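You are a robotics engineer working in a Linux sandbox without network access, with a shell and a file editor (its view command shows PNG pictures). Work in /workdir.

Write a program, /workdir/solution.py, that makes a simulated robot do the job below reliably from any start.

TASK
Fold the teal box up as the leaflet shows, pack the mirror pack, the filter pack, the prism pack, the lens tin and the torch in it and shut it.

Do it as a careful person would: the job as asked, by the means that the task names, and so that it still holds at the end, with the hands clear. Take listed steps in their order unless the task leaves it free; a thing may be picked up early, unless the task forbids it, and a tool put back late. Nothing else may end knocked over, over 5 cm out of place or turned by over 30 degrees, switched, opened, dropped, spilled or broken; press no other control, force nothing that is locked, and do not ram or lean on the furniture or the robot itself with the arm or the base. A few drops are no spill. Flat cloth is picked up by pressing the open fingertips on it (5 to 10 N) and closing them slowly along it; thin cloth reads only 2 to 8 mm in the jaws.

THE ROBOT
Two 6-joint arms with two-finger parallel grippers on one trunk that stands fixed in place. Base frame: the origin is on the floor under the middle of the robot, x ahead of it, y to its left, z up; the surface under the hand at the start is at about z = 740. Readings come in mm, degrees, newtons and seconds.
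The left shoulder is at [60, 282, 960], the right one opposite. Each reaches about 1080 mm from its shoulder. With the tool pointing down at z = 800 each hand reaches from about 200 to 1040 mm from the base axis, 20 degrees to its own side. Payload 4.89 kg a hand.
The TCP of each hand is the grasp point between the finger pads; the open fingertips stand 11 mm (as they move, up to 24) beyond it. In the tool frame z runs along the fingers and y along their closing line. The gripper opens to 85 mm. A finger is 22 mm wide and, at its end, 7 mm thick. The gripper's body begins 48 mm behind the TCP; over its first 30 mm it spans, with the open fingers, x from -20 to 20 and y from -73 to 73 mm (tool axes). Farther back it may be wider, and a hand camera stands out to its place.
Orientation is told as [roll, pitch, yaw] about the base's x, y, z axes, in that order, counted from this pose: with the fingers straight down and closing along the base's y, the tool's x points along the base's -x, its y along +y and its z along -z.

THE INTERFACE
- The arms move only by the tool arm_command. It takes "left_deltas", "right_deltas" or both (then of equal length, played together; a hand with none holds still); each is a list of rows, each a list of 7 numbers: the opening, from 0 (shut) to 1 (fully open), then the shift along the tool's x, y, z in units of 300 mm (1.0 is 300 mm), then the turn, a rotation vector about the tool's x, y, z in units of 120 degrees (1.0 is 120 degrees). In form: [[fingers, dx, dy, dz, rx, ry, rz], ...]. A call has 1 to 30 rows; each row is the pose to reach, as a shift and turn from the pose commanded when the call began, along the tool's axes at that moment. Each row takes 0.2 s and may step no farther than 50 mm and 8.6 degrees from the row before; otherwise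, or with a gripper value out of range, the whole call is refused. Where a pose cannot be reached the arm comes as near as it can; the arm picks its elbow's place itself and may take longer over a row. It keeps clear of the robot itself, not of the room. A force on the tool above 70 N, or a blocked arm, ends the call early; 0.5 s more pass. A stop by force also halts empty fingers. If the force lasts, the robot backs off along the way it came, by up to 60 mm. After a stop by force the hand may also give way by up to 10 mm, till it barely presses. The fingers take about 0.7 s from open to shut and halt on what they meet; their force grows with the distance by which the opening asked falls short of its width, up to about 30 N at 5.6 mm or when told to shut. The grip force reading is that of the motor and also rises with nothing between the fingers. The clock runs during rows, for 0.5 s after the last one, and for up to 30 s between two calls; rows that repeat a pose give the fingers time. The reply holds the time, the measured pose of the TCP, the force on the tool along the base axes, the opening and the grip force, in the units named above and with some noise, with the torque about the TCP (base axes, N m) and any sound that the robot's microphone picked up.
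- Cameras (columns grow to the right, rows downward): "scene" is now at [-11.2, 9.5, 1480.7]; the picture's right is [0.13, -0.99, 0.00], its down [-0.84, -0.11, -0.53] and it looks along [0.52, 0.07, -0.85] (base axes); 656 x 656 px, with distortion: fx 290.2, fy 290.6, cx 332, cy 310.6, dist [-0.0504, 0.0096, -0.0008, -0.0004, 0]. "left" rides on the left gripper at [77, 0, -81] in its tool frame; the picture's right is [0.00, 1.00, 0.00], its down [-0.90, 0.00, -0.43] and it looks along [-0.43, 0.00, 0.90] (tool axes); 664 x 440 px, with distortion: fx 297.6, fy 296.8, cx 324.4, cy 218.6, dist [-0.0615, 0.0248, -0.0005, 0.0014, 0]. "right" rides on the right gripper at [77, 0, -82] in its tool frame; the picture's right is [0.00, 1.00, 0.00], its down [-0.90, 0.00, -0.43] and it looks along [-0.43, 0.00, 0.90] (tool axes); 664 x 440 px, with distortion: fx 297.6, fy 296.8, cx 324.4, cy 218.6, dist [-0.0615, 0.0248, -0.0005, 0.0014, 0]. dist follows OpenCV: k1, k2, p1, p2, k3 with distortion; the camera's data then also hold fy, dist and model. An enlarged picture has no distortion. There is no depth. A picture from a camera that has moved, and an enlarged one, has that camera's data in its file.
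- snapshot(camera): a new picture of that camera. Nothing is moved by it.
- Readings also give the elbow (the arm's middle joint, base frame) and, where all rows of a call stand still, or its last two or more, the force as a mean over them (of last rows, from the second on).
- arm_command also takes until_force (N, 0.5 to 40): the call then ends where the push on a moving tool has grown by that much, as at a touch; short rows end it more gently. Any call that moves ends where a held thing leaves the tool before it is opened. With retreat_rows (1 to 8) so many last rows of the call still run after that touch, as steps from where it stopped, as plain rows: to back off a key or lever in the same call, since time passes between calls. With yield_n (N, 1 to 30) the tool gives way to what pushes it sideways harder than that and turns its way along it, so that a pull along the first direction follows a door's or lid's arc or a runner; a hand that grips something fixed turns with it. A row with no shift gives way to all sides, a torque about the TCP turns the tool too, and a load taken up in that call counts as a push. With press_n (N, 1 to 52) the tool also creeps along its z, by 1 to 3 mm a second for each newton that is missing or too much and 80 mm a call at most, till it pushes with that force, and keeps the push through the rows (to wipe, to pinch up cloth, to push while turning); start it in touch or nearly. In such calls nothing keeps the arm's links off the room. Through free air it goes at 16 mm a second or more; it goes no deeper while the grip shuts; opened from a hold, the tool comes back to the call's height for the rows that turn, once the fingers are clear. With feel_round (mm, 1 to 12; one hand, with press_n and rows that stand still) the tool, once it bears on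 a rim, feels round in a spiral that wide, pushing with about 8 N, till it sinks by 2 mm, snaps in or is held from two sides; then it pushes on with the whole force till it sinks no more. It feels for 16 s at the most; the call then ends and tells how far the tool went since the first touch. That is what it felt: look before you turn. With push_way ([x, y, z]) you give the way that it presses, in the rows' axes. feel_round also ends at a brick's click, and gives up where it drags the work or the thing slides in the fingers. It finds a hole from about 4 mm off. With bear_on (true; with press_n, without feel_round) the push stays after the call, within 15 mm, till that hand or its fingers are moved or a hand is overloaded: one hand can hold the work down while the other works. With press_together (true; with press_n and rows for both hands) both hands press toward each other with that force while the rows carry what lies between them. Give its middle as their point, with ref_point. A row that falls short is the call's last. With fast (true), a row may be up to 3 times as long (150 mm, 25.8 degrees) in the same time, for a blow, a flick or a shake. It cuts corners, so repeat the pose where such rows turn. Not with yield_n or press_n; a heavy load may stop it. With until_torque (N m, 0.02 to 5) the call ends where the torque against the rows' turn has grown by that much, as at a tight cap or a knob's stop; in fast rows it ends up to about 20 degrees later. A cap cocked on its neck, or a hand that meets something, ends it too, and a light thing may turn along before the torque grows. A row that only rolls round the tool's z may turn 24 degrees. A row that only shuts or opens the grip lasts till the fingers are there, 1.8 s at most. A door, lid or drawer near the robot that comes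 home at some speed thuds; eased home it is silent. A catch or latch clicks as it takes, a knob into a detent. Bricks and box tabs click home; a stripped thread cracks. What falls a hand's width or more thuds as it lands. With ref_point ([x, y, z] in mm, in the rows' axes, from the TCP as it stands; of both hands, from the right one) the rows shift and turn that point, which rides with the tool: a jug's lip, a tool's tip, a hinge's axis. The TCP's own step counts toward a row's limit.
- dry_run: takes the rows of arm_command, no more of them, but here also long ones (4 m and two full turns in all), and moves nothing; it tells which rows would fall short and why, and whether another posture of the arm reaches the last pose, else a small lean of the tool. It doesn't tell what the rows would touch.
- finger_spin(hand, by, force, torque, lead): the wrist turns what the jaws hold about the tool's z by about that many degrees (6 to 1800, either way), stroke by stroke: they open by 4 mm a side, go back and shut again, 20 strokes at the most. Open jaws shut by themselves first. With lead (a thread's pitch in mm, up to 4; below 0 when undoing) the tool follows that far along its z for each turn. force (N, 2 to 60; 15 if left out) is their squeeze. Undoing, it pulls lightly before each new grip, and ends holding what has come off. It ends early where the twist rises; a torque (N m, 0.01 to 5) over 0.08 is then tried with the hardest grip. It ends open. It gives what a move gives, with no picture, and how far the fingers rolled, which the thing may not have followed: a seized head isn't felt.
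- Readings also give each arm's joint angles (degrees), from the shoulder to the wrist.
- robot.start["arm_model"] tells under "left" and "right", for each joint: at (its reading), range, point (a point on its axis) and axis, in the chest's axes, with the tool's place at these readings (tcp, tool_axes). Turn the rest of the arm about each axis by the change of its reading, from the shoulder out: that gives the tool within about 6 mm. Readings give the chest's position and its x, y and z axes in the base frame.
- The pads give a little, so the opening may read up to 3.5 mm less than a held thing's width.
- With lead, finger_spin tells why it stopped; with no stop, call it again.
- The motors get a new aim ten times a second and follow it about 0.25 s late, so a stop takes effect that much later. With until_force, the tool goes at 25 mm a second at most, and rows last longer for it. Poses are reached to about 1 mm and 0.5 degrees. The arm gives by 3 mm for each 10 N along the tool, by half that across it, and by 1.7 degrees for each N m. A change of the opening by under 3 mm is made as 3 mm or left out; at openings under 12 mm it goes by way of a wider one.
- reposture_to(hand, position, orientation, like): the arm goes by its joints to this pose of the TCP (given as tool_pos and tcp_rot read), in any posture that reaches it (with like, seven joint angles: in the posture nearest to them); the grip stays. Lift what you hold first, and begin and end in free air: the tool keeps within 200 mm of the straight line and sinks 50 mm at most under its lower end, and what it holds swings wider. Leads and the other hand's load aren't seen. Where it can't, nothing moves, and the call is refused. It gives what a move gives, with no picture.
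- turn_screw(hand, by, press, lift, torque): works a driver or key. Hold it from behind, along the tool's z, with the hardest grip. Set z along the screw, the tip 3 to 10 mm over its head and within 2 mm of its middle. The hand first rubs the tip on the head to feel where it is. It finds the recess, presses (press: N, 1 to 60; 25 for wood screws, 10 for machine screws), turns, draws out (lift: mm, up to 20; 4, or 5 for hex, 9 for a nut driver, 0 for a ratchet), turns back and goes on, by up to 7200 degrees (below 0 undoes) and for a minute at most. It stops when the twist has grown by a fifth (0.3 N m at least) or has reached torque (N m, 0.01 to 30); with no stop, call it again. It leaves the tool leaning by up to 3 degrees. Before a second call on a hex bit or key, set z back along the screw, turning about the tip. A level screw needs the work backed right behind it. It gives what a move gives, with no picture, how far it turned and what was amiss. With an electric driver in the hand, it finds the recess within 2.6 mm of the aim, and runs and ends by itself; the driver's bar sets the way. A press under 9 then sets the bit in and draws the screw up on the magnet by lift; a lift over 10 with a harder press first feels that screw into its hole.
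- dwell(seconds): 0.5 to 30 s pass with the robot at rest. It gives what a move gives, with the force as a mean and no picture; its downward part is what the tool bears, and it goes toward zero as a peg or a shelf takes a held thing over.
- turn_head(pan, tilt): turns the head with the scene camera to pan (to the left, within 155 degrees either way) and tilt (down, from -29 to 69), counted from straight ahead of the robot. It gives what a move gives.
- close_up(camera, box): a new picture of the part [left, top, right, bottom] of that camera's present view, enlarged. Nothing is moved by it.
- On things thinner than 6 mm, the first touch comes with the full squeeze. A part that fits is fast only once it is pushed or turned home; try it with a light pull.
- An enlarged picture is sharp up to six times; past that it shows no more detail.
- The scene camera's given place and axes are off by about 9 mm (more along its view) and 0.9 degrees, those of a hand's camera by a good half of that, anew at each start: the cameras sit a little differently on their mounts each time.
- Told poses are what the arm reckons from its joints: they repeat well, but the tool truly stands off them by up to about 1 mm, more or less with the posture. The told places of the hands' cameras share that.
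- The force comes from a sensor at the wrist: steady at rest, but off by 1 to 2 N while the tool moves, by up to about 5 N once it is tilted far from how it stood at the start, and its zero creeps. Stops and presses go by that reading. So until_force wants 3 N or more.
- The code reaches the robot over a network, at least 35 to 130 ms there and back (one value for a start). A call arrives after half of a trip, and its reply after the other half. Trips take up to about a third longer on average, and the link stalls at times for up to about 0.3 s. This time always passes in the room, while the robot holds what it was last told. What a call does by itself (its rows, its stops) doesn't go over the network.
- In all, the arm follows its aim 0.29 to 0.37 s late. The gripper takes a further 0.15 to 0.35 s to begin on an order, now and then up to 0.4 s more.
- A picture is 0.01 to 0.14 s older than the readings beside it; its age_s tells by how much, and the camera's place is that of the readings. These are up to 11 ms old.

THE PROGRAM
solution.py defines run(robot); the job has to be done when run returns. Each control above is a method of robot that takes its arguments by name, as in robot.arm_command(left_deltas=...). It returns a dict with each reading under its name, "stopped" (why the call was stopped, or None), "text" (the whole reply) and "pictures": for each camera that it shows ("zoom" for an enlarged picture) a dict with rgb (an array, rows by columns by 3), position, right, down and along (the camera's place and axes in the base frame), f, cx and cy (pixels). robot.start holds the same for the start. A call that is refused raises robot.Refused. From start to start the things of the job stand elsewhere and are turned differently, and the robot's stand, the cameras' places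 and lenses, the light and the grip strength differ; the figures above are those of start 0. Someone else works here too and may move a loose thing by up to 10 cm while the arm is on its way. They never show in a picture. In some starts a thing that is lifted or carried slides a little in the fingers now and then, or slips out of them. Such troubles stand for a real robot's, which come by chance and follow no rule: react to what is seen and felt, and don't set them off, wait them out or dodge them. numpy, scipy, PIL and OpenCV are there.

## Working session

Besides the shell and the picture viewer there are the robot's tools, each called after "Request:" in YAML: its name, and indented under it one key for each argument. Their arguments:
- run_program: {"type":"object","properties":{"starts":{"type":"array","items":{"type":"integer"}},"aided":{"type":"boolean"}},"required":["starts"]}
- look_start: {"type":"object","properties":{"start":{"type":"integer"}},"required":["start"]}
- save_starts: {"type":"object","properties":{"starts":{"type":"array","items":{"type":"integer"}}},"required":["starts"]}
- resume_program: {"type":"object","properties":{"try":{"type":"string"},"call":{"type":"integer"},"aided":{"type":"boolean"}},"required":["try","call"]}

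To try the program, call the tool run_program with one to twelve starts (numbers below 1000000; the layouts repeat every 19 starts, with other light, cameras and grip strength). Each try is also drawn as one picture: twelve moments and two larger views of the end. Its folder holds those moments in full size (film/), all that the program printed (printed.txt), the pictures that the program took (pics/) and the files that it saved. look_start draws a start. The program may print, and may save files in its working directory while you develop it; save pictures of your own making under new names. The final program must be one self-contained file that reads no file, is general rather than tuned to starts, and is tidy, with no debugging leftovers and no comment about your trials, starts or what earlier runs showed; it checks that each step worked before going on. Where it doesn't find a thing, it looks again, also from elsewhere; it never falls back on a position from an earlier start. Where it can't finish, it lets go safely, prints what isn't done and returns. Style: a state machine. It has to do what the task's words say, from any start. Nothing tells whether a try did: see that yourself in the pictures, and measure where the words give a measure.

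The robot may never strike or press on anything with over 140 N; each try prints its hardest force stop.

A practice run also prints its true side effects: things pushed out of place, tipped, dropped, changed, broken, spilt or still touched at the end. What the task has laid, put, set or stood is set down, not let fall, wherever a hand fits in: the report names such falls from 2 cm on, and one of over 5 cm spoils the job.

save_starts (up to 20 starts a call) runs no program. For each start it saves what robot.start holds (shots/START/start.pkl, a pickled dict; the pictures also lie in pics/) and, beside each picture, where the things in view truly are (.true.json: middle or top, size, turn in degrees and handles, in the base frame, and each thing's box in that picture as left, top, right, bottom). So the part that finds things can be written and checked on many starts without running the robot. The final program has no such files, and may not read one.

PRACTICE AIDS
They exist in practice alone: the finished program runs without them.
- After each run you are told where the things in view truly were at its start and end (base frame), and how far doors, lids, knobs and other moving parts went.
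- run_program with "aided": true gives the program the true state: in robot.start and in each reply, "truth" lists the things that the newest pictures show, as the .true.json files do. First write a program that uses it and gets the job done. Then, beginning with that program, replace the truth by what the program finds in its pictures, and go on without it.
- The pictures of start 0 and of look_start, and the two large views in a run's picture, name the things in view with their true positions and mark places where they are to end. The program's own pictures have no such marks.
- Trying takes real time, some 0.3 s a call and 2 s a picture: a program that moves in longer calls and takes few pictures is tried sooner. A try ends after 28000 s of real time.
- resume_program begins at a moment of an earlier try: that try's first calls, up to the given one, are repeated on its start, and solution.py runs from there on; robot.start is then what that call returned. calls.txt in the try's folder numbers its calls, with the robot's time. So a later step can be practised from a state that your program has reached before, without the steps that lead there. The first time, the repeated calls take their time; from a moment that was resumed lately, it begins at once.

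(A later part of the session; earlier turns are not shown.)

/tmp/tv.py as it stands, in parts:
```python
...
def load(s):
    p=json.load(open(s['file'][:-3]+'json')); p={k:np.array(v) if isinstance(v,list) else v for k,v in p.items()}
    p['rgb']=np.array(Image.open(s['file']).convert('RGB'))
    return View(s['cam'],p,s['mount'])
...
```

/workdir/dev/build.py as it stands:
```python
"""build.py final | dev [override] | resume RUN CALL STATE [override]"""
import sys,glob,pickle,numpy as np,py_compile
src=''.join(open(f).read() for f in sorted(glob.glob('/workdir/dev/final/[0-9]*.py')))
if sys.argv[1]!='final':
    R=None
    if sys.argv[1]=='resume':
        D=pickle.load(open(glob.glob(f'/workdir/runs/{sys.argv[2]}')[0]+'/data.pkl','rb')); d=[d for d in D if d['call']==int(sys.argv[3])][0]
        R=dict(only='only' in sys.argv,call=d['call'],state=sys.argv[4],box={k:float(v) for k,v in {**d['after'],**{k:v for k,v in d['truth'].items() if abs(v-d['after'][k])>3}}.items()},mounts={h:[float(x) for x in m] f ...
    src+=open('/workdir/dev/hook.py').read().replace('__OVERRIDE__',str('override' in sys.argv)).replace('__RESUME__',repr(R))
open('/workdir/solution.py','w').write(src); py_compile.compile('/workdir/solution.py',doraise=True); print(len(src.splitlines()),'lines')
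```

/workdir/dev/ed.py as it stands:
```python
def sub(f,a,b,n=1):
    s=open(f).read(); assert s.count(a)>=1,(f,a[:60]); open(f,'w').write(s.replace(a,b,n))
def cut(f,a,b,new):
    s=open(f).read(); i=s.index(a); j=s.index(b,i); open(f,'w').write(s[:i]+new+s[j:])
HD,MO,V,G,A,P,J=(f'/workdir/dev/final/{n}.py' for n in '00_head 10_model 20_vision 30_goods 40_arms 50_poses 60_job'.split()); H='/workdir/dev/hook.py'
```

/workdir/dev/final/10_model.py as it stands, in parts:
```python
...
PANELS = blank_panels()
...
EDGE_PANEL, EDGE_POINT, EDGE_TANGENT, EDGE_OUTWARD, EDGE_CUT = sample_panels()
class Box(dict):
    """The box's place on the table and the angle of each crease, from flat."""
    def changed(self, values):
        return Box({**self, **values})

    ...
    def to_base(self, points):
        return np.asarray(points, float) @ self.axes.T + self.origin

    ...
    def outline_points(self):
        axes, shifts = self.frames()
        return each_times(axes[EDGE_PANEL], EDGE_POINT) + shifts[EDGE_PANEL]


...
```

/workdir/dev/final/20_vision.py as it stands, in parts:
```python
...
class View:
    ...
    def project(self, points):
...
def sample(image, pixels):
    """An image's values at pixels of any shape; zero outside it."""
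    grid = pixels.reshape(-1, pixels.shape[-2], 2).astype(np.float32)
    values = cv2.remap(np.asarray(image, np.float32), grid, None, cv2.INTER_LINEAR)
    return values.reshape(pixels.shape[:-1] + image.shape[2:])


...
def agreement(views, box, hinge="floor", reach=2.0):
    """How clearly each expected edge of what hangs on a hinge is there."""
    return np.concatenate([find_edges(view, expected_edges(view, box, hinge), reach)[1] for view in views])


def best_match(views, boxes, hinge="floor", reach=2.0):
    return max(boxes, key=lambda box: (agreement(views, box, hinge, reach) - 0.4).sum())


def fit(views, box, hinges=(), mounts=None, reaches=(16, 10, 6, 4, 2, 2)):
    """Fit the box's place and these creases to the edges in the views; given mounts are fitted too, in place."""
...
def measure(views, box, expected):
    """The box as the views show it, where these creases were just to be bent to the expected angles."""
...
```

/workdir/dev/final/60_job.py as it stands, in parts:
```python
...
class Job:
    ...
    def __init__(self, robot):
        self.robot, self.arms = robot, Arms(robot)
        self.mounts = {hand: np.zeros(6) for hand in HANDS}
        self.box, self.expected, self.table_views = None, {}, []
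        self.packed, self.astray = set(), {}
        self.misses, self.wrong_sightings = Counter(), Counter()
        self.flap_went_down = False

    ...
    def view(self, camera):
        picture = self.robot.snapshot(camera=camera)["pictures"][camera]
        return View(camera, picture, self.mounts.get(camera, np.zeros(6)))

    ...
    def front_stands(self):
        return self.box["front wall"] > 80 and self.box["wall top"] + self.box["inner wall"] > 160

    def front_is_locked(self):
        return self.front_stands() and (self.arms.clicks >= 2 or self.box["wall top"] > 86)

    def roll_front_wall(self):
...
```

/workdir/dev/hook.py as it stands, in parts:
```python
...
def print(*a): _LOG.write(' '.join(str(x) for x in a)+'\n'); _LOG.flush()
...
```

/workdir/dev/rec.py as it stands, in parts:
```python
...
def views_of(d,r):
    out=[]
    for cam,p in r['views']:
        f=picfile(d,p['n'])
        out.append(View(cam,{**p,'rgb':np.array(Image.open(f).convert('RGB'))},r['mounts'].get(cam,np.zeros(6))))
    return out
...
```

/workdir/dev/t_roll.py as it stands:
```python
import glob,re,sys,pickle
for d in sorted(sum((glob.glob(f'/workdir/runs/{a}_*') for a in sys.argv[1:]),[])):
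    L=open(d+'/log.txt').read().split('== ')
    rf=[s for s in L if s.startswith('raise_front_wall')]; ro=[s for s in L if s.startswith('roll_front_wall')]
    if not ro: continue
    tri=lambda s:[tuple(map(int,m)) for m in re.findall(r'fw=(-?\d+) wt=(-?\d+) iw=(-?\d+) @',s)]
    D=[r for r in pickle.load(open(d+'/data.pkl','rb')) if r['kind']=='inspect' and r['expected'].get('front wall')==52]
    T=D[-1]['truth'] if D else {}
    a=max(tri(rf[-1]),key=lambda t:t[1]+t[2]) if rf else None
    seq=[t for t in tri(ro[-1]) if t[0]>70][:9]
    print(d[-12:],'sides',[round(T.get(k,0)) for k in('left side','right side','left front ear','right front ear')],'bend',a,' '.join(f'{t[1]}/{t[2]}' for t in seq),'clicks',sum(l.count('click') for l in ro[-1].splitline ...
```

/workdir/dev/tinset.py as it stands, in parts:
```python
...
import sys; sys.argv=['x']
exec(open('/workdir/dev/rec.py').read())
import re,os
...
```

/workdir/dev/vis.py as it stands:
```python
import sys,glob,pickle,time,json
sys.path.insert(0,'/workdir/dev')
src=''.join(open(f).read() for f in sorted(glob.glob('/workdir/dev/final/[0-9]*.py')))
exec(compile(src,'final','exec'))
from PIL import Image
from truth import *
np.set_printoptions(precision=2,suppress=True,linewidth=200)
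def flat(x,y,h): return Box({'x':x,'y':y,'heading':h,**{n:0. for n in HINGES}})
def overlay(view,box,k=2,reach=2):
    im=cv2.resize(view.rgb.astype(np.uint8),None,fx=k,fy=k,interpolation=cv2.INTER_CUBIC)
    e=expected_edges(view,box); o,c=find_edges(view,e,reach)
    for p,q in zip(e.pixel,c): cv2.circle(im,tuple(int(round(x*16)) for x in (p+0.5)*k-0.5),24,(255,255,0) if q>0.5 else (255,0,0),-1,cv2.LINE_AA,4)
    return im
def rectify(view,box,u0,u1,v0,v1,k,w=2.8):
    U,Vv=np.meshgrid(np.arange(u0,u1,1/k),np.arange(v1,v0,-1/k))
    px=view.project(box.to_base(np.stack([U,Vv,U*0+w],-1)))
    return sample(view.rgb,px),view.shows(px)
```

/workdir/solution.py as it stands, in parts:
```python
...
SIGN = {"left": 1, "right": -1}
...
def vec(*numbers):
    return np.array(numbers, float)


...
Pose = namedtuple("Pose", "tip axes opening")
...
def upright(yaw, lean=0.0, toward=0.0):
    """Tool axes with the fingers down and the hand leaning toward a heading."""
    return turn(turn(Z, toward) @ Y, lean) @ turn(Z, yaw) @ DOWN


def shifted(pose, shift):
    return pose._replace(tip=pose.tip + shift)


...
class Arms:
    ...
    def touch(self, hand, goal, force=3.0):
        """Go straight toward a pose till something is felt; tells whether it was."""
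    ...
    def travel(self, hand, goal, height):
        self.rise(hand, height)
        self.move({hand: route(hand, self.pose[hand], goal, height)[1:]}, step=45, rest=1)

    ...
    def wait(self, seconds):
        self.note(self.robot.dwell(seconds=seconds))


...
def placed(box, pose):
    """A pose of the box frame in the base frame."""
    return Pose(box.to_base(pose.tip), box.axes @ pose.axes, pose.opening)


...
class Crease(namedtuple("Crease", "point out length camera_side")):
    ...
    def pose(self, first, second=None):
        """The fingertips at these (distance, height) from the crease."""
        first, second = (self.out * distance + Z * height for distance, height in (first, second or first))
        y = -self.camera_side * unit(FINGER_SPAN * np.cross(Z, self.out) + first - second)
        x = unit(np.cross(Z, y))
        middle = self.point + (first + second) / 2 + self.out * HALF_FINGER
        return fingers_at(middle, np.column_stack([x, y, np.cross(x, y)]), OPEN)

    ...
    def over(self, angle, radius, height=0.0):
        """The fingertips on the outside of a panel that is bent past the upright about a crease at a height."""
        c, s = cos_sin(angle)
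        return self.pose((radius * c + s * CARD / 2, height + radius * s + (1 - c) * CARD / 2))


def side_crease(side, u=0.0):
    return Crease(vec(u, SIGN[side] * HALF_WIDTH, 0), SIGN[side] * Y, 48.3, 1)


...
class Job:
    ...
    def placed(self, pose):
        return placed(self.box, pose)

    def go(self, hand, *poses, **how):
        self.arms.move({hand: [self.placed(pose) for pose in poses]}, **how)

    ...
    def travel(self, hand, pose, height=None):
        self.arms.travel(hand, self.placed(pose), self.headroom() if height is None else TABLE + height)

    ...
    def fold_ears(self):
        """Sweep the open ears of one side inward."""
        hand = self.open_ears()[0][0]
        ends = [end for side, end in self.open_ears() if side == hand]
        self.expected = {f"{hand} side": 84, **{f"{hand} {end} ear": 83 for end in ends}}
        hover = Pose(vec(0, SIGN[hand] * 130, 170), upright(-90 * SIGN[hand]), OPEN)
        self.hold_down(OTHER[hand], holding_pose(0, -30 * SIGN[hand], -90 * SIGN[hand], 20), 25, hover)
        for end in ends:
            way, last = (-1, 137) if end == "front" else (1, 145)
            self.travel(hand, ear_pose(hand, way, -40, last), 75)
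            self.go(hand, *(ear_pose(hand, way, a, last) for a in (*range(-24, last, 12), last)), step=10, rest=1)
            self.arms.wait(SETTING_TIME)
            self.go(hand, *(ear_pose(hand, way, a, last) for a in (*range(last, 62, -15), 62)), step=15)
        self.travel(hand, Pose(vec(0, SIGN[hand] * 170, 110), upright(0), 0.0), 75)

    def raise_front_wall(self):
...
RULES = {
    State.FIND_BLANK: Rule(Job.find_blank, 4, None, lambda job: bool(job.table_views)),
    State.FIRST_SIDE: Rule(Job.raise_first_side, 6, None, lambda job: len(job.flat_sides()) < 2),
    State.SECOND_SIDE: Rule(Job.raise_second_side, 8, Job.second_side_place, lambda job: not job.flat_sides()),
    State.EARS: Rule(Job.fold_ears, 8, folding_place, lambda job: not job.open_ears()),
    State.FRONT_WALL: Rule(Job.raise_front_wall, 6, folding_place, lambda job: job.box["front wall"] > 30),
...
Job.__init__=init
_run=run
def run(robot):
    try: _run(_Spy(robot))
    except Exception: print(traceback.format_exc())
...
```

```bash
cd /workdir && python3 dev/t_roll.py 044 045 046 049 | cut -c1-170; sed -n '/== roll_front/,/== slide/p' runs/049_start103/log.txt | cut -c1-170 | head -50
```

```text
s/044_start1 sides [83, 83, 82, 82] bend (91, 51, 38) 38/22 52/32 52/51 65/58 82/58 91/60 92/60 96/63 93/67 clicks 2
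/044_start11 sides [83, 83, 82, 82] bend (91, 50, 40) 38/24 50/35 52/52 70/55 85/56 95/57 97/62 95/65 84/80 clicks 2
/044_start16 sides [84, 84, 83, 83] bend (91, 58, 32) 44/18 58/25 69/31 90/31 97/40 97/53 97/61 92/69 78/91 clicks 2
s/044_start2 sides [83, 83, 82, 82] bend (91, 54, 35) 38/22 53/32 53/50 71/52 90/50 97/55 97/61 95/65 83/82 clicks 2
s/044_start3 sides [87, 87, 83, 82] bend (77, 84, 18) 69/10 80/15 90/18 97/22 98/23 98/43 98/54 98/61 93/68 clicks 2
s/044_start5 sides [84, 84, 82, 82] bend (91, 57, 33) 39/20 54/30 56/47 77/48 94/46 96/55 96/56 96/63 93/68 clicks 2
/045_start19 sides [84, 84, 82, 82] bend (91, 56, 33) 40/21 55/30 59/44 81/44 97/44 97/55 97/62 86/77 78/101 clicks 2
/045_start23 sides [86, 86, 84, 84] bend (91, 68, 21) 50/10 66/16 80/22 98/22 98/40 98/52 98/59 96/63 90/71 clicks 2
/045_start25 sides [87, 87, 85, 85] bend (90, 75, 14) 55/6 72/11 88/13 98/20 98/35 98/35 98/52 98/53 97/60 clicks 2
/045_start26 sides [84, 84, 83, 83] bend (91, 55, 34) 42/20 56/28 59/43 80/42 96/41 98/53 97/62 97/62 92/70 clicks 2
/045_start27 sides [86, 86, 84, 84] bend (91, 72, 18) 52/10 68/15 82/19 98/23 98/42 97/56 97/61 94/66 82/85 clicks 2
/045_start28 sides [84, 84, 82, 82] bend (91, 56, 33) 40/21 54/30 55/48 75/49 93/47 97/55 97/62 97/62 93/68 clicks 2
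/045_start31 sides [83, 83, 82, 82] bend (91, 52, 37) 39/22 52/32 54/48 73/50 90/50 97/54 97/62 92/69 77/91 clicks 2
/045_start32 sides [83, 83, 82, 82] bend (91, 55, 35) 39/22 53/33 55/50 72/53 91/51 97/54 97/62 93/68 77/92 clicks 2
/045_start33 sides [84, 84, 83, 83] bend (91, 59, 30) 42/19 57/27 67/36 89/34 98/40 98/53 98/53 97/59 95/64 clicks 2
/045_start34 sides [84, 84, 82, 82] bend (91, 57, 32) 40/20 56/30 59/47 80/44 97/44 97/56 97/56 96/63 88/72 clicks 2
/045_start36 sides [84, 84, 83, 83] bend (91, 59, 30) 42/19 57/27 57/46 75/48 91/44 94/46 97/55 97/61 97/61 clicks 2
/046_start39 sides [84, 84, 82, 82] bend (92, 56, 34) 38/22 54/32 56/49 74/51 92/49 97/55 97/55 92/68 93/67 clicks 2
/046_start40 sides [87, 87, 83, 83] bend (79, 86, 15) 68/7 79/12 92/14 97/16 98/22 98/42 98/54 97/59 93/68 clicks 2
/046_start41 sides [84, 84, 83, 83] bend (91, 60, 29) 42/18 58/26 62/40 85/38 97/41 98/51 98/59 96/63 89/73 clicks 2
/046_start43 sides [83, 83, 82, 82] bend (92, 51, 37) 38/22 53/32 53/51 66/58 84/58 92/59 94/59 93/67 93/67 clicks 2
/046_start44 sides [84, 84, 83, 83] bend (91, 59, 30) 42/19 57/27 58/43 77/44 95/43 97/52 97/53 97/61 94/66 clicks 2
/046_start48 sides [84, 84, 82, 82] bend (91, 56, 34) 40/21 54/30 59/47 77/48 95/45 97/55 97/56 97/62 93/68 clicks 2
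/046_start49 sides [83, 83, 82, 82] bend (92, 53, 35) 39/20 53/30 53/48 72/51 92/48 97/54 97/54 96/58 96/63 clicks 2
/046_start52 sides [84, 84, 83, 83] bend (91, 58, 33) 41/22 54/30 58/44 75/45 91/45 92/45 98/49 98/50 98/58 clicks 2
/046_start54 sides [87, 87, 83, 82] bend (76, 90, 13) 70/10 82/14 89/20 90/29 93/34 98/44 97/55 97/57 97/62 clicks 2
/046_start56 sides [85, 85, 84, 84] bend (91, 63, 26) 48/14 64/21 75/28 94/27 98/42 97/49 97/54 97/62 94/66 clicks 2
049_start100 sides [84, 84, 82, 82] bend (92, 51, 38) 39/22 52/32 58/47 67/46 80/45 96/44 98/53 95/65 95/65 clicks 2
049_start101 sides [83, 83, 82, 82] bend (91, 50, 40) 39/23 53/33 54/51 61/52 73/53 91/50 96/54 97/56 96/62 clicks 2
049_start102 sides [83, 83, 82, 82] bend (92, 55, 35) 38/22 52/32 55/48 61/48 74/51 90/49 97/54 97/62 96/64 clicks 2
049_start103 sides [82, 82, 82, 82] bend (91, 48, 42) 33/28 45/40 45/60 49/63 50/77 50/94 50/102 50/103 51/108 clicks 0
049_start104 sides [84, 84, 82, 82] bend (91, 57, 32) 41/20 55/28 56/46 65/45 77/46 94/44 97/55 95/65 95/65 clicks 2
049_start105 sides [84, 84, 82, 82] bend (92, 57, 32) 40/20 54/29 58/44 67/43 78/44 95/43 97/60 96/64 96/64 clicks 2
049_start106 sides [83, 83, 82, 82] bend (92, 55, 35) 39/23 52/32 56/48 64/49 76/50 94/47 97/53 97/54 97/61 clicks 2
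049_start107 sides [84, 84, 82, 82] bend (91, 56, 34) 39/21 54/31 54/48 63/47 75/48 93/46 97/54 97/54 97/61 clicks 2
049_start108 sides [84, 84, 82, 82] bend (91, 54, 35) 40/21 55/30 58/48 67/46 81/47 93/51 97/57 97/62 96/64 clicks 2
049_start109 sides [83, 83, 82, 82] bend (92, 52, 36) 38/22 52/31 51/49 60/49 70/52 88/50 96/52 97/56 97/61 clicks 2
049_start110 sides [87, 87, 85, 84] bend (88, 79, 13) 57/6 75/10 91/12 97/13 98/24 98/44 98/55 97/62 88/75 clicks 2
049_start111 sides [87, 87, 83, 82] bend (76, 89, 14) 74/4 86/9 93/13 90/19 80/42 97/38 97/44 98/55 97/61 clicks 2
== roll_front_wall  #176 437s
    #177 442s L 34.9,30.5,67.8 F 0.8,0.6,-0.6 g0/27 | fw=52 wt=26 iw=23 @517,290
    #178 445s R -129.7,-29.8,169.1 F -0.5,-1.0,-0.6 g85/0 | fw=52 wt=26 iw=23 @517,290
    #179 449s L 34.8,30.4,7.2 F 1.4,0.6,0.8 g0/23 | fw=52 wt=26 iw=23 @517,290 !! stopped in row 17 (left hand): the force on the tool changed by as much as was asked; th
    #180 450s L 35.0,30.4,6.4 F -6.0,-1.9,31.6 g0/23 | fw=52 wt=26 iw=23 @517,290
  CONFIRM #181 450s cpu0.1 x=517.0(+0.0) y=289.8(-0.2) heading=-0.3(-0.3) agree 45.5   
    #182 452s l 35.1,30.5,6.4 F -6.5,-2.2,34.3 g0/23 | R -170.6,-10.6,71.3 F 0.2,-0.4,0.3 g60/0 | fw=52 wt=26 iw=23 @518,290
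    #183 455s l 35.2,30.5,6.4 F -6.4,-2.0,34.5 g0/23 | R -91.2,-9.9,67.3 F -1.2,-0.4,1.2 g55/0 | fw=91 wt=33 iw=28 @518,290
    #184 457s l 35.3,30.5,6.4 F -6.0,-1.9,34.3 g0/23 | R -82.1,-9.6,52.4 F -0.5,0.6,3.0 g55/0 | fw=91 wt=45 iw=40 @518,290
    #185 458s l 35.4,30.5,6.4 F -5.7,-1.9,34.1 g0/23 | R -80.5,-9.7,40.9 F 0.9,-0.4,5.6 g56/2 | fw=91 wt=45 iw=60 @518,290
    #186 460s l 35.4,30.5,6.4 F -5.7,-2.0,34.0 g0/23 | R -76.2,-9.8,39.5 F -0.3,1.1,3.9 g45/1 | fw=91 wt=49 iw=63 @518,290
    #187 461s l 35.5,30.6,6.4 F -5.3,-1.9,33.8 g0/24 | R -75.4,-9.6,34.2 F 1.3,0.2,6.5 g36/1 | fw=90 wt=50 iw=77 @518,290
    #188 463s l 35.5,30.6,6.4 F -5.1,-1.5,33.7 g0/23 | R -76.0,-9.3,24.8 F -1.7,-1.4,10.7 g34/5 | fw=91 wt=50 iw=94 @518,290
    #189 464s l 35.3,30.7,6.5 F -5.2,-1.8,34.0 g0/23 | R -78.2,-9.9,15.1 F -0.8,1.2,-0.2 g28/2 | fw=89 wt=50 iw=102 @518,290 !! stopped in row 3 (right hand): the held th
    #190 465s l 35.3,30.7,6.5 F -5.2,-1.9,34.1 g0/23 | R -78.4,-10.1,14.3 F -0.2,-0.3,3.9 g28/2 | fw=89 wt=50 iw=103 @518,290
    #191 466s l 35.4,30.7,6.5 F -5.3,-1.7,33.9 g0/23 | R -80.4,-10.1,12.0 F 2.1,1.4,4.3 g24/2 | fw=89 wt=51 iw=108 @518,290
    #192 468s l 35.4,30.7,6.5 F -5.2,-1.8,34.0 g0/23 | R -82.9,-10.1,10.4 F 3.0,1.2,0.4 g18/2 | fw=90 wt=53 iw=114 @518,290
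    #193 469s l 35.4,30.7,6.5 F -5.2,-1.6,34.1 g0/23 | R -85.2,-10.4,10.0 F 4.4,-1.5,-0.4 g14/2 | fw=90 wt=53 iw=120 @518,290
    #194 471s l 35.5,30.8,6.5 F -4.8,-1.6,34.1 g0/23 | R -87.3,-10.3,9.1 F 2.6,-2.1,0.7 g9/18 | fw=91 wt=58 iw=121 @518,290
    #195 472s l 35.5,30.8,6.5 F -5.0,-1.6,34.1 g0/22 | R -87.3,-10.2,9.1 F 3.0,-1.9,0.7 g9/18 | fw=90 wt=59 iw=120 @518,290
    #196 473s l 35.5,30.8,6.5 F -4.7,-1.5,34.0 g0/23 | R -87.6,-9.6,9.7 F 1.4,0.0,1.6 g34/0 | fw=89 wt=50 iw=112 @518,290
    #197 475s l 35.7,30.9,6.5 F -4.8,-1.3,33.8 g0/24 | R -88.4,-10.0,85.5 F 0.5,-0.5,-0.4 g34/0 | fw=52 wt=31 iw=69 @518,291
    #198 476s l 35.7,30.9,6.5 F -4.6,-1.6,33.9 g0/23 | R -87.2,-9.8,80.2 F 0.7,-0.2,0.2 g0/24 | fw=52 wt=31 iw=69 @518,291
    #199 477s l 35.7,30.9,6.5 F -4.5,-1.6,33.8 g0/23 | R -87.5,-10.2,62.5 F -0.0,0.1,1.3 g0/24 | fw=52 wt=32 iw=74 @518,291
    #200 481s l 35.8,31.0,6.5 F -3.8,-1.0,32.9 g0/23 | R -84.6,-10.1,49.8 F 2.0,-4.5,22.8 g0/23 | fw=52 wt=35 iw=88 @518,291
    #201 482s l 35.8,31.0,6.5 F -4.1,-1.4,33.6 g0/23 | R -87.0,-9.9,79.7 F 0.4,-0.1,-0.9 g0/24 | fw=51 wt=31 iw=69 @518,291
    #202 484s l 35.9,30.9,6.5 F -5.0,-2.0,36.9 g0/23 | R -85.6,-48.1,80.1 F 1.4,0.2,-0.4 g0/24 | fw=51 wt=31 iw=69 @519,291
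    #203 484s l 35.9,31.0,6.5 F -4.8,-2.7,36.9 g0/23 | R -85.9,-47.6,62.4 F 0.1,-1.0,0.6 g0/24 | fw=51 wt=32 iw=75 @519,291
    #204 488s l 36.3,30.9,6.6 F -4.2,-1.9,35.7 g0/23 | R -83.2,-47.9,50.1 F 2.2,-3.8,23.5 g0/23 | fw=52 wt=35 iw=88 @519,291
    #205 490s l 36.3,30.9,6.6 F -4.4,-2.6,36.7 g0/23 | R -85.8,-47.6,80.2 F 0.1,-0.3,-0.8 g0/24 | fw=51 wt=31 iw=69 @519,291
    #206 491s l 36.4,30.9,6.6 F -4.2,-0.6,33.8 g0/23 | R -84.3,-9.6,80.0 F 0.4,-0.9,-0.8 g0/24 | fw=51 wt=31 iw=69 @519,291
    #207 492s l 36.4,30.9,6.5 F -4.5,0.2,34.1 g0/23 | R -84.1,-10.5,62.1 F -0.1,-0.5,1.0 g0/25 | fw=51 wt=33 iw=76 @519,291
    #208 496s l 36.5,30.9,6.5 F -2.2,0.3,35.0 g0/24 | R -81.9,-10.0,50.2 F 2.3,-4.8,20.6 g0/23 | fw=52 wt=34 iw=88 @519,291
    #209 497s l 36.4,31.0,6.5 F -2.6,-0.0,35.8 g0/23 | R -83.9,-10.3,80.0 F 0.8,-0.2,-0.4 g0/24 | fw=52 wt=31 iw=69 @519,291
    #210 499s l 36.5,31.0,6.5 F -2.3,-0.0,35.7 g0/24 | R -84.4,-10.1,130.3 F 0.3,-0.2,-0.5 g0/24 | wt=31 iw=69 @519,291
    #211 501s l 36.6,31.0,6.5 F -2.1,-0.1,35.8 g0/23 | R -75.4,-350.4,190.0 F 0.0,-0.4,-0.6 g85/0 | fw=52 iw=69 @519,291
    #212 504s L 34.1,30.1,227.5 F 0.6,0.4,-1.3 g0/27 | wt=31 iw=69 @519,291
    #213 506s L 131.6,24.5,240.3 F -0.4,0.2,-0.3 g85/0 |  @519,291
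    #215 509s L 23.1,-0.3,239.7 F -0.0,0.7,-0.7 g85/0 | wt=31 iw=69 @519,291
  INSPECT #216 509s cpu0.7 x=518.3(-0.7) y=288.5(-2.5) heading=-0.0(-0.0) fw=92.2(+40.7) wt=100.0(+68.8) iw=90.0(+21.0) agree 77.5,73.4 OFF y,fw,wt,iw  
== slide_box ((440.0, 290.0),) #216 509s
```

```bash
cd /workdir && python3 - <<'E'
exec(open('dev/ed.py').read())
sub(J,'''        """Sweep the open ears of one side inward."""''','''        """Sweep the open ears of one side inward, which pushes the side out; then set it upright again."""''')
sub(J,'''{f"{hand} side": 84, **''','''{f"{hand} side": 87, **''')
sub(J,'''        self.travel(hand, Pose(vec(0, SIGN[hand] * 170, 110), upright(0), 0.0), 75)
''','''        beside = side_crease(hand).pose((16, 38))
        self.travel(hand, beside, 90)
        self.arms.touch(hand, self.placed(side_crease(hand).over(100, 40)), 5.0)
        self.arms.wait(3)
        self.go(hand, beside, shifted(beside, 70 * Z), step=15)
''')
E
python3 dev/build.py resume 049_start103 98 EARS && python3 - <<'E'
import re
s=open('/workdir/solution.py').read()
s=s.replace("_run=run\n","_run=run\nfor _st in list(State)[6:]: RULES[_st]=RULES[_st]._replace(is_done=lambda job:True)\n")
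open('/workdir/solution.py','w').write(s)
E
```

```text
1562 lines
```

Request:
resume_program:
  try: "049_start103"
  call: 98
  aided: true

```text
start 103: the program ran to its end; ended at 539 s after 130 calls; force stops 0; side effects: none; picture: runs/053_start103/film.png
truly, at the start (base frame, mm): teal box middle [535.0, 177.0, 741.0], turned -83.0 degrees; mirror pack middle [479.0, -131.0, 753.0], turned -92.0 degrees; teal box inside top [537.0, 177.0, 743.0], turned -83.0 degrees; filter pack middle [476.0, -221.0, 752.0], turned -92.0 degrees; prism pack middle [394.0, -128.0, 755.0], turned -92.0 degrees; lens tin middle [391.0, -218.0, 753.0], turned -92.0 degrees; torch middle [308.0, -169.0, 753.0], turned -92.0 degrees; teal box back wall middle [650.0, 191.0, 741.0], turned to -0.0 degrees (shut 90.0, open 0.0); teal box right back ear middle [663.0, 81.0, 741.0], turned to 0.0 degrees (shut 90.0, open 0.0); teal box left back ear middle [636.0, 301.0, 741.0], turned to 0.0 degrees (shut 90.0, open 0.0); teal box right side middle [548.0, 67.0, 741.0], turned to 0.0 degrees (shut 90.0, open 0.0); cream goods tray middle [393.0, -173.0, 746.0], turned -92.0 degrees; teal box left side middle [522.0, 287.0, 741.0], turned to 0.0 degrees (shut 90.0, open 0.0); teal box lid middle [760.0, 204.0, 741.0], turned to 0.0 degrees (shut 90.0, open 0.0); teal box right lid wing middle [775.0, 105.0, 741.0], turned to 0.0 degrees (shut 90.0, open 0.0); blue cloth middle [611.0, -409.0, 766.0], its own corners [[733.0, -405.0, 745.0], [625.0, -445.0, 745.0], [490.0, -435.0, 764.0], [623.0, -415.0, 792.0]], 20% lying open
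truly, at the end (base frame, mm): teal box middle [519.0, 290.0, 741.0], turned -90.0 degrees; mirror pack middle [479.0, -131.0, 753.0], turned -92.0 degrees; teal box inside top [520.0, 290.0, 743.0], turned -90.0 degrees; filter pack middle [476.0, -221.0, 752.0], turned -92.0 degrees; prism pack middle [394.0, -128.0, 755.0], turned -92.0 degrees; lens tin middle [391.0, -218.0, 753.0], turned -92.0 degrees; torch middle [308.0, -169.0, 753.0], turned -92.0 degrees; cream goods tray middle [393.0, -173.0, 746.0], turned -92.0 degrees; teal box left side middle [519.0, 376.0, 766.0], turned to 90.0 degrees (shut 90.0, open 0.0); orange t-shirt middle [645.0, 655.0, 746.0], its own corners (two of the hem, then the upper outer ends) [[811.0, 779.0, 742.0], [479.0, 779.0, 742.0], [576.0, 676.0, 745.0], [714.0, 671.0, 745.0]], the middle of its top edge [645.0, 755.0, 746.0], 49% lying open; teal box wall top middle [430.0, 289.0, 790.0], turned to 89.9 degrees (shut 90.0, open 0.0); teal box left back ear middle [610.0, 349.0, 765.0], turned to 84.1 degrees (shut 90.0, open 0.0); teal box right side middle [519.0, 203.0, 766.0], turned to 89.3 degrees (shut 90.0, open 0.0); teal box inner wall middle [434.0, 289.0, 766.0], turned to 89.2 degrees (shut 90.0, open 0.0); teal box front wall middle [427.0, 289.0, 766.0], turned to 89.4 degrees (shut 90.0, open 0.0); teal box right back ear middle [608.0, 230.0, 766.0], turned to 87.1 degrees (shut 90.0, open 0.0)
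truly, parts that move: teal box back wall turns from 90 (shut) to 0 (open) degrees: -0 at the start, -0.1 to 0.3 on the way, 0.1 at the end; teal box right back ear turns from 90 (shut) to 0 (open) degrees: 0 at the start, -21.2 to 146.5 on the way, 87.1 at the end; teal box left back ear turns from 90 (shut) to 0 (open) degrees: 0 at the start, -31.5 to 141.6 on the way, 84.1 at the end; teal box right side turns from 90 (shut) to 0 (open) degrees: 0 at the start, 0 to 143.7 on the way, 89.3 at the end; teal box left side turns from 90 (shut) to 0 (open) degrees: 0 at the start, 0 to 147.5 on the way, 90 at the end; teal box lid turns from 90 (shut) to 0 (open) degrees: 0 at the start, -0.2 to 0.1 on the way, -0.2 at the end; teal box right lid wing turns from 90 (shut) to 0 (open) degrees: 0 at the start, 0 to 0.5 on the way, 0.4 at the end; teal box right front ear turns from 90 (shut) to 0 (open) degrees: -0 at the start, -21.2 to 136.2 on the way, 89.6 at the end
 The box is packed and shut.
```

```bash
cd /workdir && cut -c1-175 runs/053_start103/log.txt | sed -n '14,34p;46,60p'; python3 dev/t_roll.py 053
```

```text
    #112 250s l -0.6,30.5,5.7 F -3.5,1.0,25.6 g0/24 | R 111.7,-124.8,13.6 F 0.2,-0.1,-0.7 g0/24 | rs=84 rfe=81 rbe=-9 @515,289
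    #113 255s l -0.5,30.4,5.7 F -3.2,1.4,25.1 g0/23 | R 66.4,-48.8,15.1 F 1.1,-0.6,-0.4 g0/23 | rs=85 rfe=81 rbe=138 @515,289
    #114 256s l -0.4,30.4,5.7 F -3.3,1.5,25.6 g0/23 | R 61.0,-52.7,14.8 F 1.0,0.6,-0.2 g0/24 | rs=82 rfe=81 rbe=146 @515,289
    #115 267s l -0.2,30.4,5.7 F -3.0,1.1,25.5 g0/24 | rs=82 rfe=81 rbe=146 @515,289
    #116 269s l -0.2,30.4,5.7 F -3.0,1.3,25.8 g0/23 | R 121.5,-56.9,14.3 F -0.5,0.1,-1.1 g0/24 | rs=82 rbe=87 @515,289
    #117 271s l -0.1,30.4,5.7 F -2.6,1.0,25.0 g0/23 | R 121.3,-57.5,88.9 F 0.6,-0.3,-0.3 g0/24 | rs=82 rfe=81 rbe=87 @515,289
    #118 275s l -0.1,30.4,5.7 F -2.2,1.1,25.2 g0/23 | R 35.1,-97.1,89.6 F 0.7,0.5,0.1 g85/0 | rs=82 rfe=81 rbe=87 @515,289
    #119 278s l -0.0,30.4,5.7 F -2.5,1.3,25.7 g0/23 | R 0.0,-113.5,24.9 F -0.3,0.7,0.5 g85/0 | rs=82 rfe=81 rbe=87 @515,289
    #120 280s l -0.0,30.4,5.7 F -2.3,1.0,25.0 g0/24 | R -0.4,-96.5,26.8 F 0.0,-0.7,-0.3 g85/0 | rs=92 rfe=81 rbe=87 @515,289 !! stopped in row 6 (right hand): the force on the
    #121 284s l -0.0,30.4,5.7 F -2.1,1.2,25.3 g0/23 | rs=92 rfe=81 rbe=87 @515,289
    #122 286s l -0.1,30.4,5.9 F -1.8,0.8,25.3 g0/23 | R 0.8,-113.3,94.6 F 0.2,-0.3,-0.5 g85/0 | rs=86 rfe=81 rbe=87 @515,289
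    #123 288s l -0.1,30.4,5.9 F -2.1,1.3,25.3 g0/23 | R 0.6,-113.3,129.8 F 0.2,-0.7,-1.1 g85/0 | rs=86 rfe=81 rbe=87 @515,289
    #124 290s l -0.1,30.4,5.9 F -1.5,1.0,25.2 g0/23 | R -69.9,-350.6,190.1 F 0.3,0.0,-0.1 g85/0 | rs=86 rfe=81 rbe=87 @515,289
    #125 292s L -1.3,30.3,230.7 F 0.6,0.7,-0.9 g0/26 | rs=86 rfe=81 rbe=87 @515,289
    #126 294s L 80.3,24.7,239.9 F -0.3,0.7,-0.3 g85/0 | rs=86 rfe=81 rbe=87 @515,289
    #128 298s L -80.0,0.3,239.4 F -0.0,1.0,-0.4 g85/0 | rs=86 rfe=81 rbe=87 @515,289
  INSPECT #129 298s cpu0.6 x=515.0(+0.0) y=287.2(-1.8) heading=-0.5(-0.5) rs=86.3(+0.6) rfe=80.3(-0.3) rbe=89.4(+2.2) agree 86.0,89.1   
== fold_ears  #129 298s
    #130 302s L 0.8,130.4,169.4 F -0.1,0.2,-0.1 g85/0 | ls=88 lfe=-15 lbe=-15 @515,289
    #131 305s R 0.7,-29.6,65.6 F -0.0,0.2,0.2 g0/26 | ls=88 lfe=-15 lbe=-15 @515,289
    #132 309s R 0.9,-29.4,6.4 F 0.5,0.2,1.3 g0/24 | ls=88 lbe=-15 @515,289 !! stopped in row 17 (right hand): the force on the tool changed by as much as was asked; the comman
    #144 345s L 62.4,52.8,15.3 F -0.0,0.3,0.0 g0/26 | r 1.4,-28.8,5.8 F -1.1,-0.5,25.2 g0/23 | ls=88 lfe=81 lbe=142 @516,289
    #145 356s r 1.5,-28.8,5.8 F -0.8,-0.7,25.0 g0/24 | ls=88 lfe=81 lbe=142 @516,289
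    #146 358s L 123.0,58.1,15.7 F -0.9,0.5,0.1 g0/26 | r 1.5,-28.8,5.8 F -1.0,-0.9,25.5 g0/23 | ls=86 lbe=84 @516,289
    #147 360s L 122.1,58.3,90.6 F -0.3,0.5,0.0 g0/26 | r 1.6,-28.8,5.8 F -0.8,-1.0,25.4 g0/23 | ls=86 lfe=81 lbe=84 @516,289
    #148 364s L 35.3,97.7,90.3 F 0.2,0.6,0.1 g85/0 | r 1.6,-28.8,5.8 F -0.8,-0.8,25.4 g0/22 | ls=86 lfe=81 lbe=84 @516,289
    #149 367s L 0.8,113.0,24.5 F -0.5,0.7,0.2 g85/0 | r 1.6,-28.8,5.8 F -0.9,-0.5,24.9 g0/23 | ls=86 lfe=81 lbe=84 @516,289
    #150 369s L 1.3,99.5,27.0 F 0.5,2.2,-0.7 g85/0 | r 1.6,-28.9,5.8 F -1.0,-0.9,25.4 g0/23 | ls=92 lfe=81 lbe=84 @516,289 !! stopped in row 6 (left hand): the force on the to
    #151 373s r 1.6,-28.9,5.8 F -0.9,-0.9,25.5 g0/23 | ls=92 lfe=81 lbe=84 @516,289
    #152 375s L 0.9,114.3,95.1 F -0.1,0.4,-0.3 g85/0 | r 1.7,-28.9,5.8 F -0.6,-0.4,24.8 g0/23 | ls=88 lfe=81 lbe=84 @516,289
    #153 376s L 0.7,114.0,109.4 F -0.2,0.7,-0.5 g85/0 | r 1.7,-28.9,5.8 F -0.9,-0.8,25.0 g0/23 | ls=88 lfe=81 lbe=84 @516,289
    #154 380s L -67.0,282.7,188.8 F -0.3,0.4,-0.4 g85/0 | r 1.7,-28.8,5.8 F -0.6,-1.0,25.0 g0/23 | ls=88 lfe=81 lbe=84 @516,289
    #155 382s R 0.2,-29.7,116.3 F 0.4,0.6,-0.3 g0/26 | ls=88 lfe=81 lbe=84 @516,289
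    #156 384s R -72.5,-350.2,189.8 F 0.7,-0.8,-0.3 g85/0 | ls=88 lfe=81 lbe=84 @516,289
    #157 386s L -67.1,282.8,238.8 F -0.3,0.5,-0.3 g85/0 | ls=88 lfe=81 lbe=84 @516,289
    #158 389s L 79.4,25.9,239.7 F -0.1,0.7,-0.1 g85/0 | ls=88 lfe=81 lbe=84 @516,289
053_start103 sides [85, 85, 83, 83] bend (91, 62, 27) 45/15 62/22 71/31 79/29 92/29 98/39 98/51 97/60 97/60 clicks 2
```

```bash
cd /workdir && cat dev/rec.py; ls runs | tail -30 | tr '\n' ' '; du -sh runs; df -h /workdir | tail -1
```

```text
exec(open('/workdir/dev/vis.py').read())
def records(run):
    d=glob.glob(f'/workdir/runs/{run}')[0]; return d,pickle.load(open(d+'/data.pkl','rb'))
def picfile(d,n):
    calls=[int(l.split()[0]) for l in open(d+'/calls.txt') if 'snapshot' in l]
    files=sorted((f for f in glob.glob(d+'/pics/*.png') if not f.split('/')[-1].startswith('000')),key=lambda f:int(f.split('/')[-1].split('_')[0]))
    return files[calls.index(n)-len(calls)]
def views_of(d,r):
    out=[]
    for cam,p in r['views']:
        f=picfile(d,p['n'])
        out.append(View(cam,{**p,'rgb':np.array(Image.open(f).convert('RGB'))},r['mounts'].get(cam,np.zeros(6))))
    return out
def tile(ims,cols):
    h=max(i.shape[0] for i in ims); w=max(i.shape[1] for i in ims); rows=-(-len(ims)//cols)
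    M=np.zeros((rows*h,cols*w,3),np.uint8)
    for k,i in enumerate(ims): M[k//cols*h:k//cols*h+i.shape[0],k%cols*w:k%cols*w+i.shape[1]]=i
    return M
if __name__=='__main__' and len(sys.argv)>2 and sys.argv[0].endswith('rec.py'):
    d,D=records(sys.argv[1]); ims=[]
    for r in D:
        if str(r['call']) in sys.argv[2:]:
            ims+=[overlay(v,Box(r['after']),k=1.3) for v in views_of(d,r) if v.camera!='scene']
    Image.fromarray(tile(ims,2)).save('/tmp/m.png')
045_start34 045_start36 046_start39 046_start40 046_start41 046_start43 046_start44 046_start48 046_start49 046_start52 046_start54 046_start56 047_start54 048_start40 049_start100 049_start101 049_start102 049_start103 049_start104 049_start105 049_start106 049_start107 049_start108 049_start109 049_start110 049_start111 050_start103 051_start103 052_start54 053_start103 2.1G	runs
/dev/vda        252G  3.6G   78G   5% /
```

```bash
cd /workdir && cat > dev/t_measure.py <<'E'
import sys; sys.argv=sys.argv[:1]+sys.argv[1:]
A=sys.argv[1:]; sys.argv=sys.argv[:1]
exec(open('/workdir/dev/rec.py').read())
def refine(views,box,hinges):
    for hinge in hinges:
        if (agreement(views, box, hinge) - 0.6).sum() < 0:
            guess = best_match(views, [box.changed({hinge: angle}) for angle in range(-20, 115, 3)], hinge, 4.0)
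            box = best_match(views, [box, fit(views, guess, hinges, reaches=(6, 4, 2))])
    return box
def measure2(views,box,expected):
    hinges=list(expected)
    return best_match(views,[refine(views,fit(views,g,hinges),hinges) for g in (box.changed(expected),box)])
for pat in A:
  for d in sorted(glob.glob(f'/workdir/runs/{pat}*')):
    D=pickle.load(open(d+'/data.pkl','rb'))
    for r in D:
        if r['kind']!='inspect' or r['expected'].get('front wall')!=89: continue
        views=[v for v in views_of(d,r) if v.camera!='scene'][-2:]
        b=Box(r['before']); H=list(r['expected'])
        f=lambda x:' '.join(f'{x[h]:.0f}' for h in H)
        sc=lambda x:f"{(agreement(views,x)-0.4).sum():.0f}/{agreement(views,x,'front wall').mean():.2f}"
        m1,m2=measure(views,b,r['expected']),measure2(views,b,r['expected'])
        T=fit(views,m1.changed({h:r['truth'][h] for h in H}),H)
        spots=m1.to_base([(u,v,40) for u in(-108,-114) for v in range(-60,61,10)])
        print(d[-12:],r['call'],'truth',f(r['truth']),'|',f(m1),sc(m1),'|',f(m2),sc(m2),'| T',f(T),sc(T),[round(float(sample(v.teal,v.project(spots)).mean()),2) for v in views])
E
python3 dev/t_measure.py 049 050 051 052 053 043 046 2>&1 | cut -c1-170
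```

```text
049_start100 216 truth 89 90 89 | 90 89 90 189/0.90 | 90 89 90 189/0.90 | T 90 90 89 189/0.90 [0.0, 0.0]
049_start101 205 truth 89 93 86 | 89 90 90 189/0.90 | 89 90 90 189/0.90 | T 89 93 86 189/0.90 [0.0, 0.0]
049_start102 203 truth 89 91 88 | 89 89 90 184/0.90 | 89 89 90 184/0.90 | T 89 91 88 182/0.90 [0.0, 0.0]
049_start103 216 truth 52 31 69 | 92 100 90 125/0.49 | 52 41 57 166/0.92 | T 54 27 70 167/0.92 [1.0, 1.0]
049_start104 203 truth 89 90 89 | 89 89 90 185/0.90 | 89 89 90 185/0.90 | T 89 90 89 186/0.90 [0.0, 0.0]
049_start105 203 truth 89 91 88 | 90 89 90 190/0.89 | 90 89 90 190/0.89 | T 90 90 88 190/0.89 [0.0, 0.0]
049_start106 218 truth 89 92 87 | 89 88 90 192/0.90 | 89 88 90 192/0.90 | T 89 92 87 193/0.90 [0.0, 0.0]
049_start107 203 truth 89 92 87 | 88 88 90 190/0.90 | 88 88 90 190/0.90 | T 88 92 87 191/0.90 [0.0, 0.0]
049_start108 201 truth 89 92 87 | 89 89 90 196/0.90 | 89 89 90 196/0.90 | T 89 91 87 196/0.90 [0.0, 0.0]
049_start109 216 truth 89 90 90 | 90 89 90 172/0.90 | 90 89 90 172/0.90 | T 90 89 90 172/0.90 [0.0, 0.0]
049_start110 202 truth 89 91 88 | 89 89 90 179/0.90 | 89 89 90 179/0.90 | T 89 91 88 179/0.90 [0.0, 0.0]
049_start111 211 truth 89 91 88 | 89 89 90 181/0.90 | 89 89 90 181/0.90 | T 89 91 88 182/0.90 [0.0, 0.0]
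050_start103 216 truth 89 89 90 | 89 89 90 168/0.90 | 89 89 90 168/0.90 | T 89 89 90 169/0.90 [0.0, 0.0]
051_start103 220 truth 51 33 69 | 94 94 90 130/0.49 | 94 94 90 130/0.49 | T 54 28 71 168/0.93 [1.0, 1.0]
/052_start54 194 truth 43 60 1 | 43 56 6 170/0.81 | 51 -19 76 176/0.62 | T 43 60 2 170/0.81 [1.0, 0.97]
/052_start54 230 truth 43 62 1 | 44 57 7 182/0.81 | 44 57 7 182/0.81 | T 44 61 2 182/0.81 [1.0, 0.51]
/052_start54 266 truth 43 63 1 | 44 62 2 194/0.86 | 44 62 2 194/0.86 | T 44 64 -0 189/0.85 [1.0, 0.5]
053_start103 226 truth 89 90 89 | 89 89 90 168/0.90 | 89 89 90 168/0.90 | T 89 90 89 169/0.90 [0.0, 0.0]
/043_start10 172 truth 38 48 1 83 82 87 87 | 37 33 19 85 83 87 87 188/0.85 | 37 33 19 85 83 87 87 188/0.85 | T 36 49 2 85 83 87 87 187/0.85 [1.0, 1.0]
/043_start10 201 truth 89 89 90 90 90 90 90 | 89 89 90 90 90 90 90 182/0.90 | 89 89 90 90 90 90 90 182/0.90 | T 89 89 90 90 90 90 90 181/0.90 [0.0, 0.0]
Traceback (most recent call last):
  File "/workdir/dev/t_measure.py", line 22, in <module>
    m1,m2=measure(views,b,r['expected']),measure2(views,b,r['expected'])
          ~~~~~~~^^^^^^^^^^^^^^^^^^^^^^^
  File "final", line 362, in measure
  File "final", line 346, in fit
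ValueError: not enough values to unpack (expected 2, got 0)
```

```bash
cd /workdir && cp dev/final/20_vision.py /tmp/vision_old.py && python3 - <<'E'
exec(open('dev/ed.py').read())
sub(V,'''def best_match(views, boxes, hinge="floor", reach=2.0):
    return max(boxes, key=lambda box: (agreement(views, box, hinge, reach) - 0.4).sum())
''','''def stray_teal(view, box):
    """How many teal pixels lie outside the box's shape."""
    covered = np.zeros(view.teal.shape, np.uint8)
    pixels = view.project(box.outline_points()).astype(np.int32)
    for index in range(len(PANELS)):
        cv2.fillConvexPoly(covered, cv2.convexHull(pixels[EDGE_PANEL == index]), 1)
    return (view.teal & (cv2.dilate(covered, np.ones((9, 9))) == 0)).sum()


def best_match(views, boxes, hinge="floor", reach=2.0):
    """Of several boxes, the one that has most of its edges in the views and leaves least teal unexplained."""
    return max(boxes, key=lambda box: (agreement(views, box, hinge, reach) - 0.4).sum()
               - sum(stray_teal(view, box) for view in views) / 100)
''')
E
cat > dev/t_measure.py <<'E'
import sys,time
A=sys.argv[1:]; sys.argv=sys.argv[:1]
exec(open('/workdir/dev/rec.py').read())
new_best=best_match
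def old_best(views, boxes, hinge="floor", reach=2.0):
    return max(boxes, key=lambda box: (agreement(views, box, hinge, reach) - 0.4).sum())
n=0; tt=[0,0]
for pat in A:
  for d in sorted(glob.glob(f'/workdir/runs/{pat}*')):
    D=pickle.load(open(d+'/data.pkl','rb'))
    for r in D:
        if r['kind']!='inspect' or not r['expected']: continue
        views=[v for v in views_of(d,r) if v.camera!='scene'][-2:]
        if not views: continue
        b=Box(r['before']); H=list(r['expected']); M=[]
        for k,best_match in enumerate((old_best,new_best)):
            t=time.process_time(); M.append(measure(views,b,r['expected'])); tt[k]+=time.process_time()-t
        n+=1
        f=lambda x:' '.join(f'{x.get(h,0):.0f}' for h in H)
        if max(abs(M[0][h]-M[1][h]) for h in H)>2: print(d[-12:],r['call'],[h[:7] for h in H],'truth',f(r['truth']),'| old',f(M[0]),'| new',f(M[1]),[stray_teal(v,M[1]) for v in views])
print(n,tt)
E
python3 dev/t_measure.py 049 051 052 046 048 2>&1 | cut -c1-200
```

```text
049_start103 216 ['front w', 'wall to', 'inner w'] truth 52 31 69 | old 92 100 90 | new 52 41 57 [np.int64(781), np.int64(2098)]
049_start103 559 ['back wa', 'lid', 'left wi', 'right w'] truth 40 32 73 71 | old 33 38 88 88 | new 51 17 77 68 [np.int64(693), np.int64(31)]
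049_start103 589 ['back wa', 'lid', 'left wi', 'right w'] truth 40 32 73 71 | old 69 50 88 102 | new 52 21 36 83 [np.int64(5652), np.int64(3348)]
051_start103 220 ['front w', 'wall to', 'inner w'] truth 51 33 69 | old 94 94 90 | new 50 63 35 [np.int64(783), np.int64(2073)]
307 [69.75612205600011, 74.32673593800001]
```

```bash
cd /workdir && cat > dev/t_measure.py <<'E'
import sys,time
A=sys.argv[1:]; sys.argv=sys.argv[:1]
exec(open('/workdir/dev/rec.py').read())
def measure2(views, box, expected):
    hinges = list(expected)
    guesses = [box.changed({hinge: box[hinge] + part * (expected[hinge] - box[hinge]) for hinge in hinges}) for part in (1, 0.5, 0.2, 0)]
    box = best_match(views, [fit(views, guess, hinges) for guess in guesses])
    for hinge in hinges:
        if (agreement(views, box, hinge) - 0.6).sum() < 0:
            guess = best_match(views, [box.changed({hinge: angle}) for angle in range(-20, 115, 3)], hinge, 4.0)
            box = best_match(views, [box, fit(views, guess, hinges, reaches=(6, 4, 2))])
    return box
n=0; tt=[0,0]
for pat in A:
  for d in sorted(glob.glob(f'/workdir/runs/{pat}*')):
    D=pickle.load(open(d+'/data.pkl','rb'))
    for r in D:
        if r['kind']!='inspect' or not r['expected']: continue
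        views=[v for v in views_of(d,r) if v.camera!='scene'][-2:]
        if not views: continue
        b=Box(r['before']); H=list(r['expected']); M=[]
        for k,m in enumerate((measure,measure2)):
            t=time.process_time(); M.append(m(views,b,r['expected'])); tt[k]+=time.process_time()-t
        n+=1
        f=lambda x:' '.join(f'{x.get(h,0):.0f}' for h in H)
        if max(abs(M[0][h]-M[1][h]) for h in H)>3: print(d[-12:],r['call'],[h[:7] for h in H],'truth',f(r['truth']),'| old',f(M[0]),'| new',f(M[1]))
print(n,tt)
E
python3 dev/t_measure.py 049 051 052 046 048 2>&1 | cut -c1-200
```

```text
049_start100 216 ['front w', 'wall to', 'inner w'] truth 89 90 89 | old 90 89 90 | new 90 64 55
049_start103 559 ['back wa', 'lid', 'left wi', 'right w'] truth 40 32 73 71 | old 51 17 77 68 | new 41 29 70 61
049_start103 589 ['back wa', 'lid', 'left wi', 'right w'] truth 40 32 73 71 | old 52 21 36 83 | new 47 27 37 79
049_start107 561 ['back wa', 'lid', 'flap'] truth 88 93 87 | old 87 91 88 | new 87 91 82
049_start108 499 ['back wa', 'lid', 'flap'] truth 90 80 95 | old 88 81 94 | new 88 81 80
049_start110 512 ['back wa', 'lid', 'flap'] truth 88 92 88 | old 87 90 88 | new 87 90 83
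049_start111 523 ['back wa', 'lid', 'flap'] truth 89 82 94 | old 88 82 94 | new 88 82 78
051_start103 220 ['front w', 'wall to', 'inner w'] truth 51 33 69 | old 50 63 35 | new 53 37 62
/052_start54 194 ['front w', 'wall to', 'inner w'] truth 43 60 1 | old 43 56 6 | new 44 51 11
/046_start39 508 ['back wa', 'lid', 'flap'] truth 89 91 88 | old 88 90 71 | new 88 90 75
/046_start41 518 ['back wa', 'lid', 'flap'] truth 89 91 89 | old 88 90 72 | new 88 90 75
/046_start54 552 ['back wa', 'lid', 'flap'] truth 88 93 87 | old 86 92 88 | new 86 92 79
307 [74.61385658700023, 127.365896196]
```

```bash
cd /workdir && python3 - <<'E'
exec(open('dev/ed.py').read())
sub(J,'''        return self.front_stands() and (self.arms.clicks >= 2 or self.box["wall top"] > 86)
''','''        """Both tabs were heard to click home and the wall stays up, or it stands with its top level."""
        return self.box["front wall"] > 80 and self.arms.clicks >= 2 or self.front_stands() and self.box["wall top"] > 86
''')
E
awk 'length>120{print FILENAME": "FNR}' dev/final/*.py; grep -n "def front_is_locked" -A3 dev/final/60_job.py
```

```text
dev/final/60_job.py: 334
332:    def front_is_locked(self):
333-        """Both tabs were heard to click home and the wall stays up, or it stands with its top level."""
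334-        return self.box["front wall"] > 80 and self.arms.clicks >= 2 or self.front_stands() and self.box["wall top"] > 86
335-
```

```bash
cd /workdir && python3 - <<'E'
exec(open('dev/ed.py').read())
sub(J,'''        return self.box["front wall"] > 80 and self.arms.clicks >= 2 or self.front_stands() and self.box["wall top"] > 86
''','''        if self.arms.clicks >= 2:
            return self.box["front wall"] > 80
        return self.front_stands() and self.box["wall top"] > 86
''')
E
python3 dev/build.py dev; cat dev/sum.sh
```

```text
1576 lines
#!/bin/bash
# sum.sh RUNNO : troubles and sequence of each start
for d in /workdir/runs/$1_start*; do echo "--- $(basename $d)"; f=$d/log.txt
grep "^== " $f | awk '{print $2}' | uniq -c | awk '{printf "%s%s ", $2, ($1>1?"x"$1:"")}'; echo
grep -nE "^[a-zA-Z_]+: |OFF|Trace|Error|left the tool|thud|SIDE" $f | grep -vE "OFF (lfe|rfe|lbe|rbe|,)+ " | sed -e 's/cpu[0-9.]* //' | cut -c1-${2:-170} | head -${3:-12}; tail -1 $f | cut -c1-100; done
```

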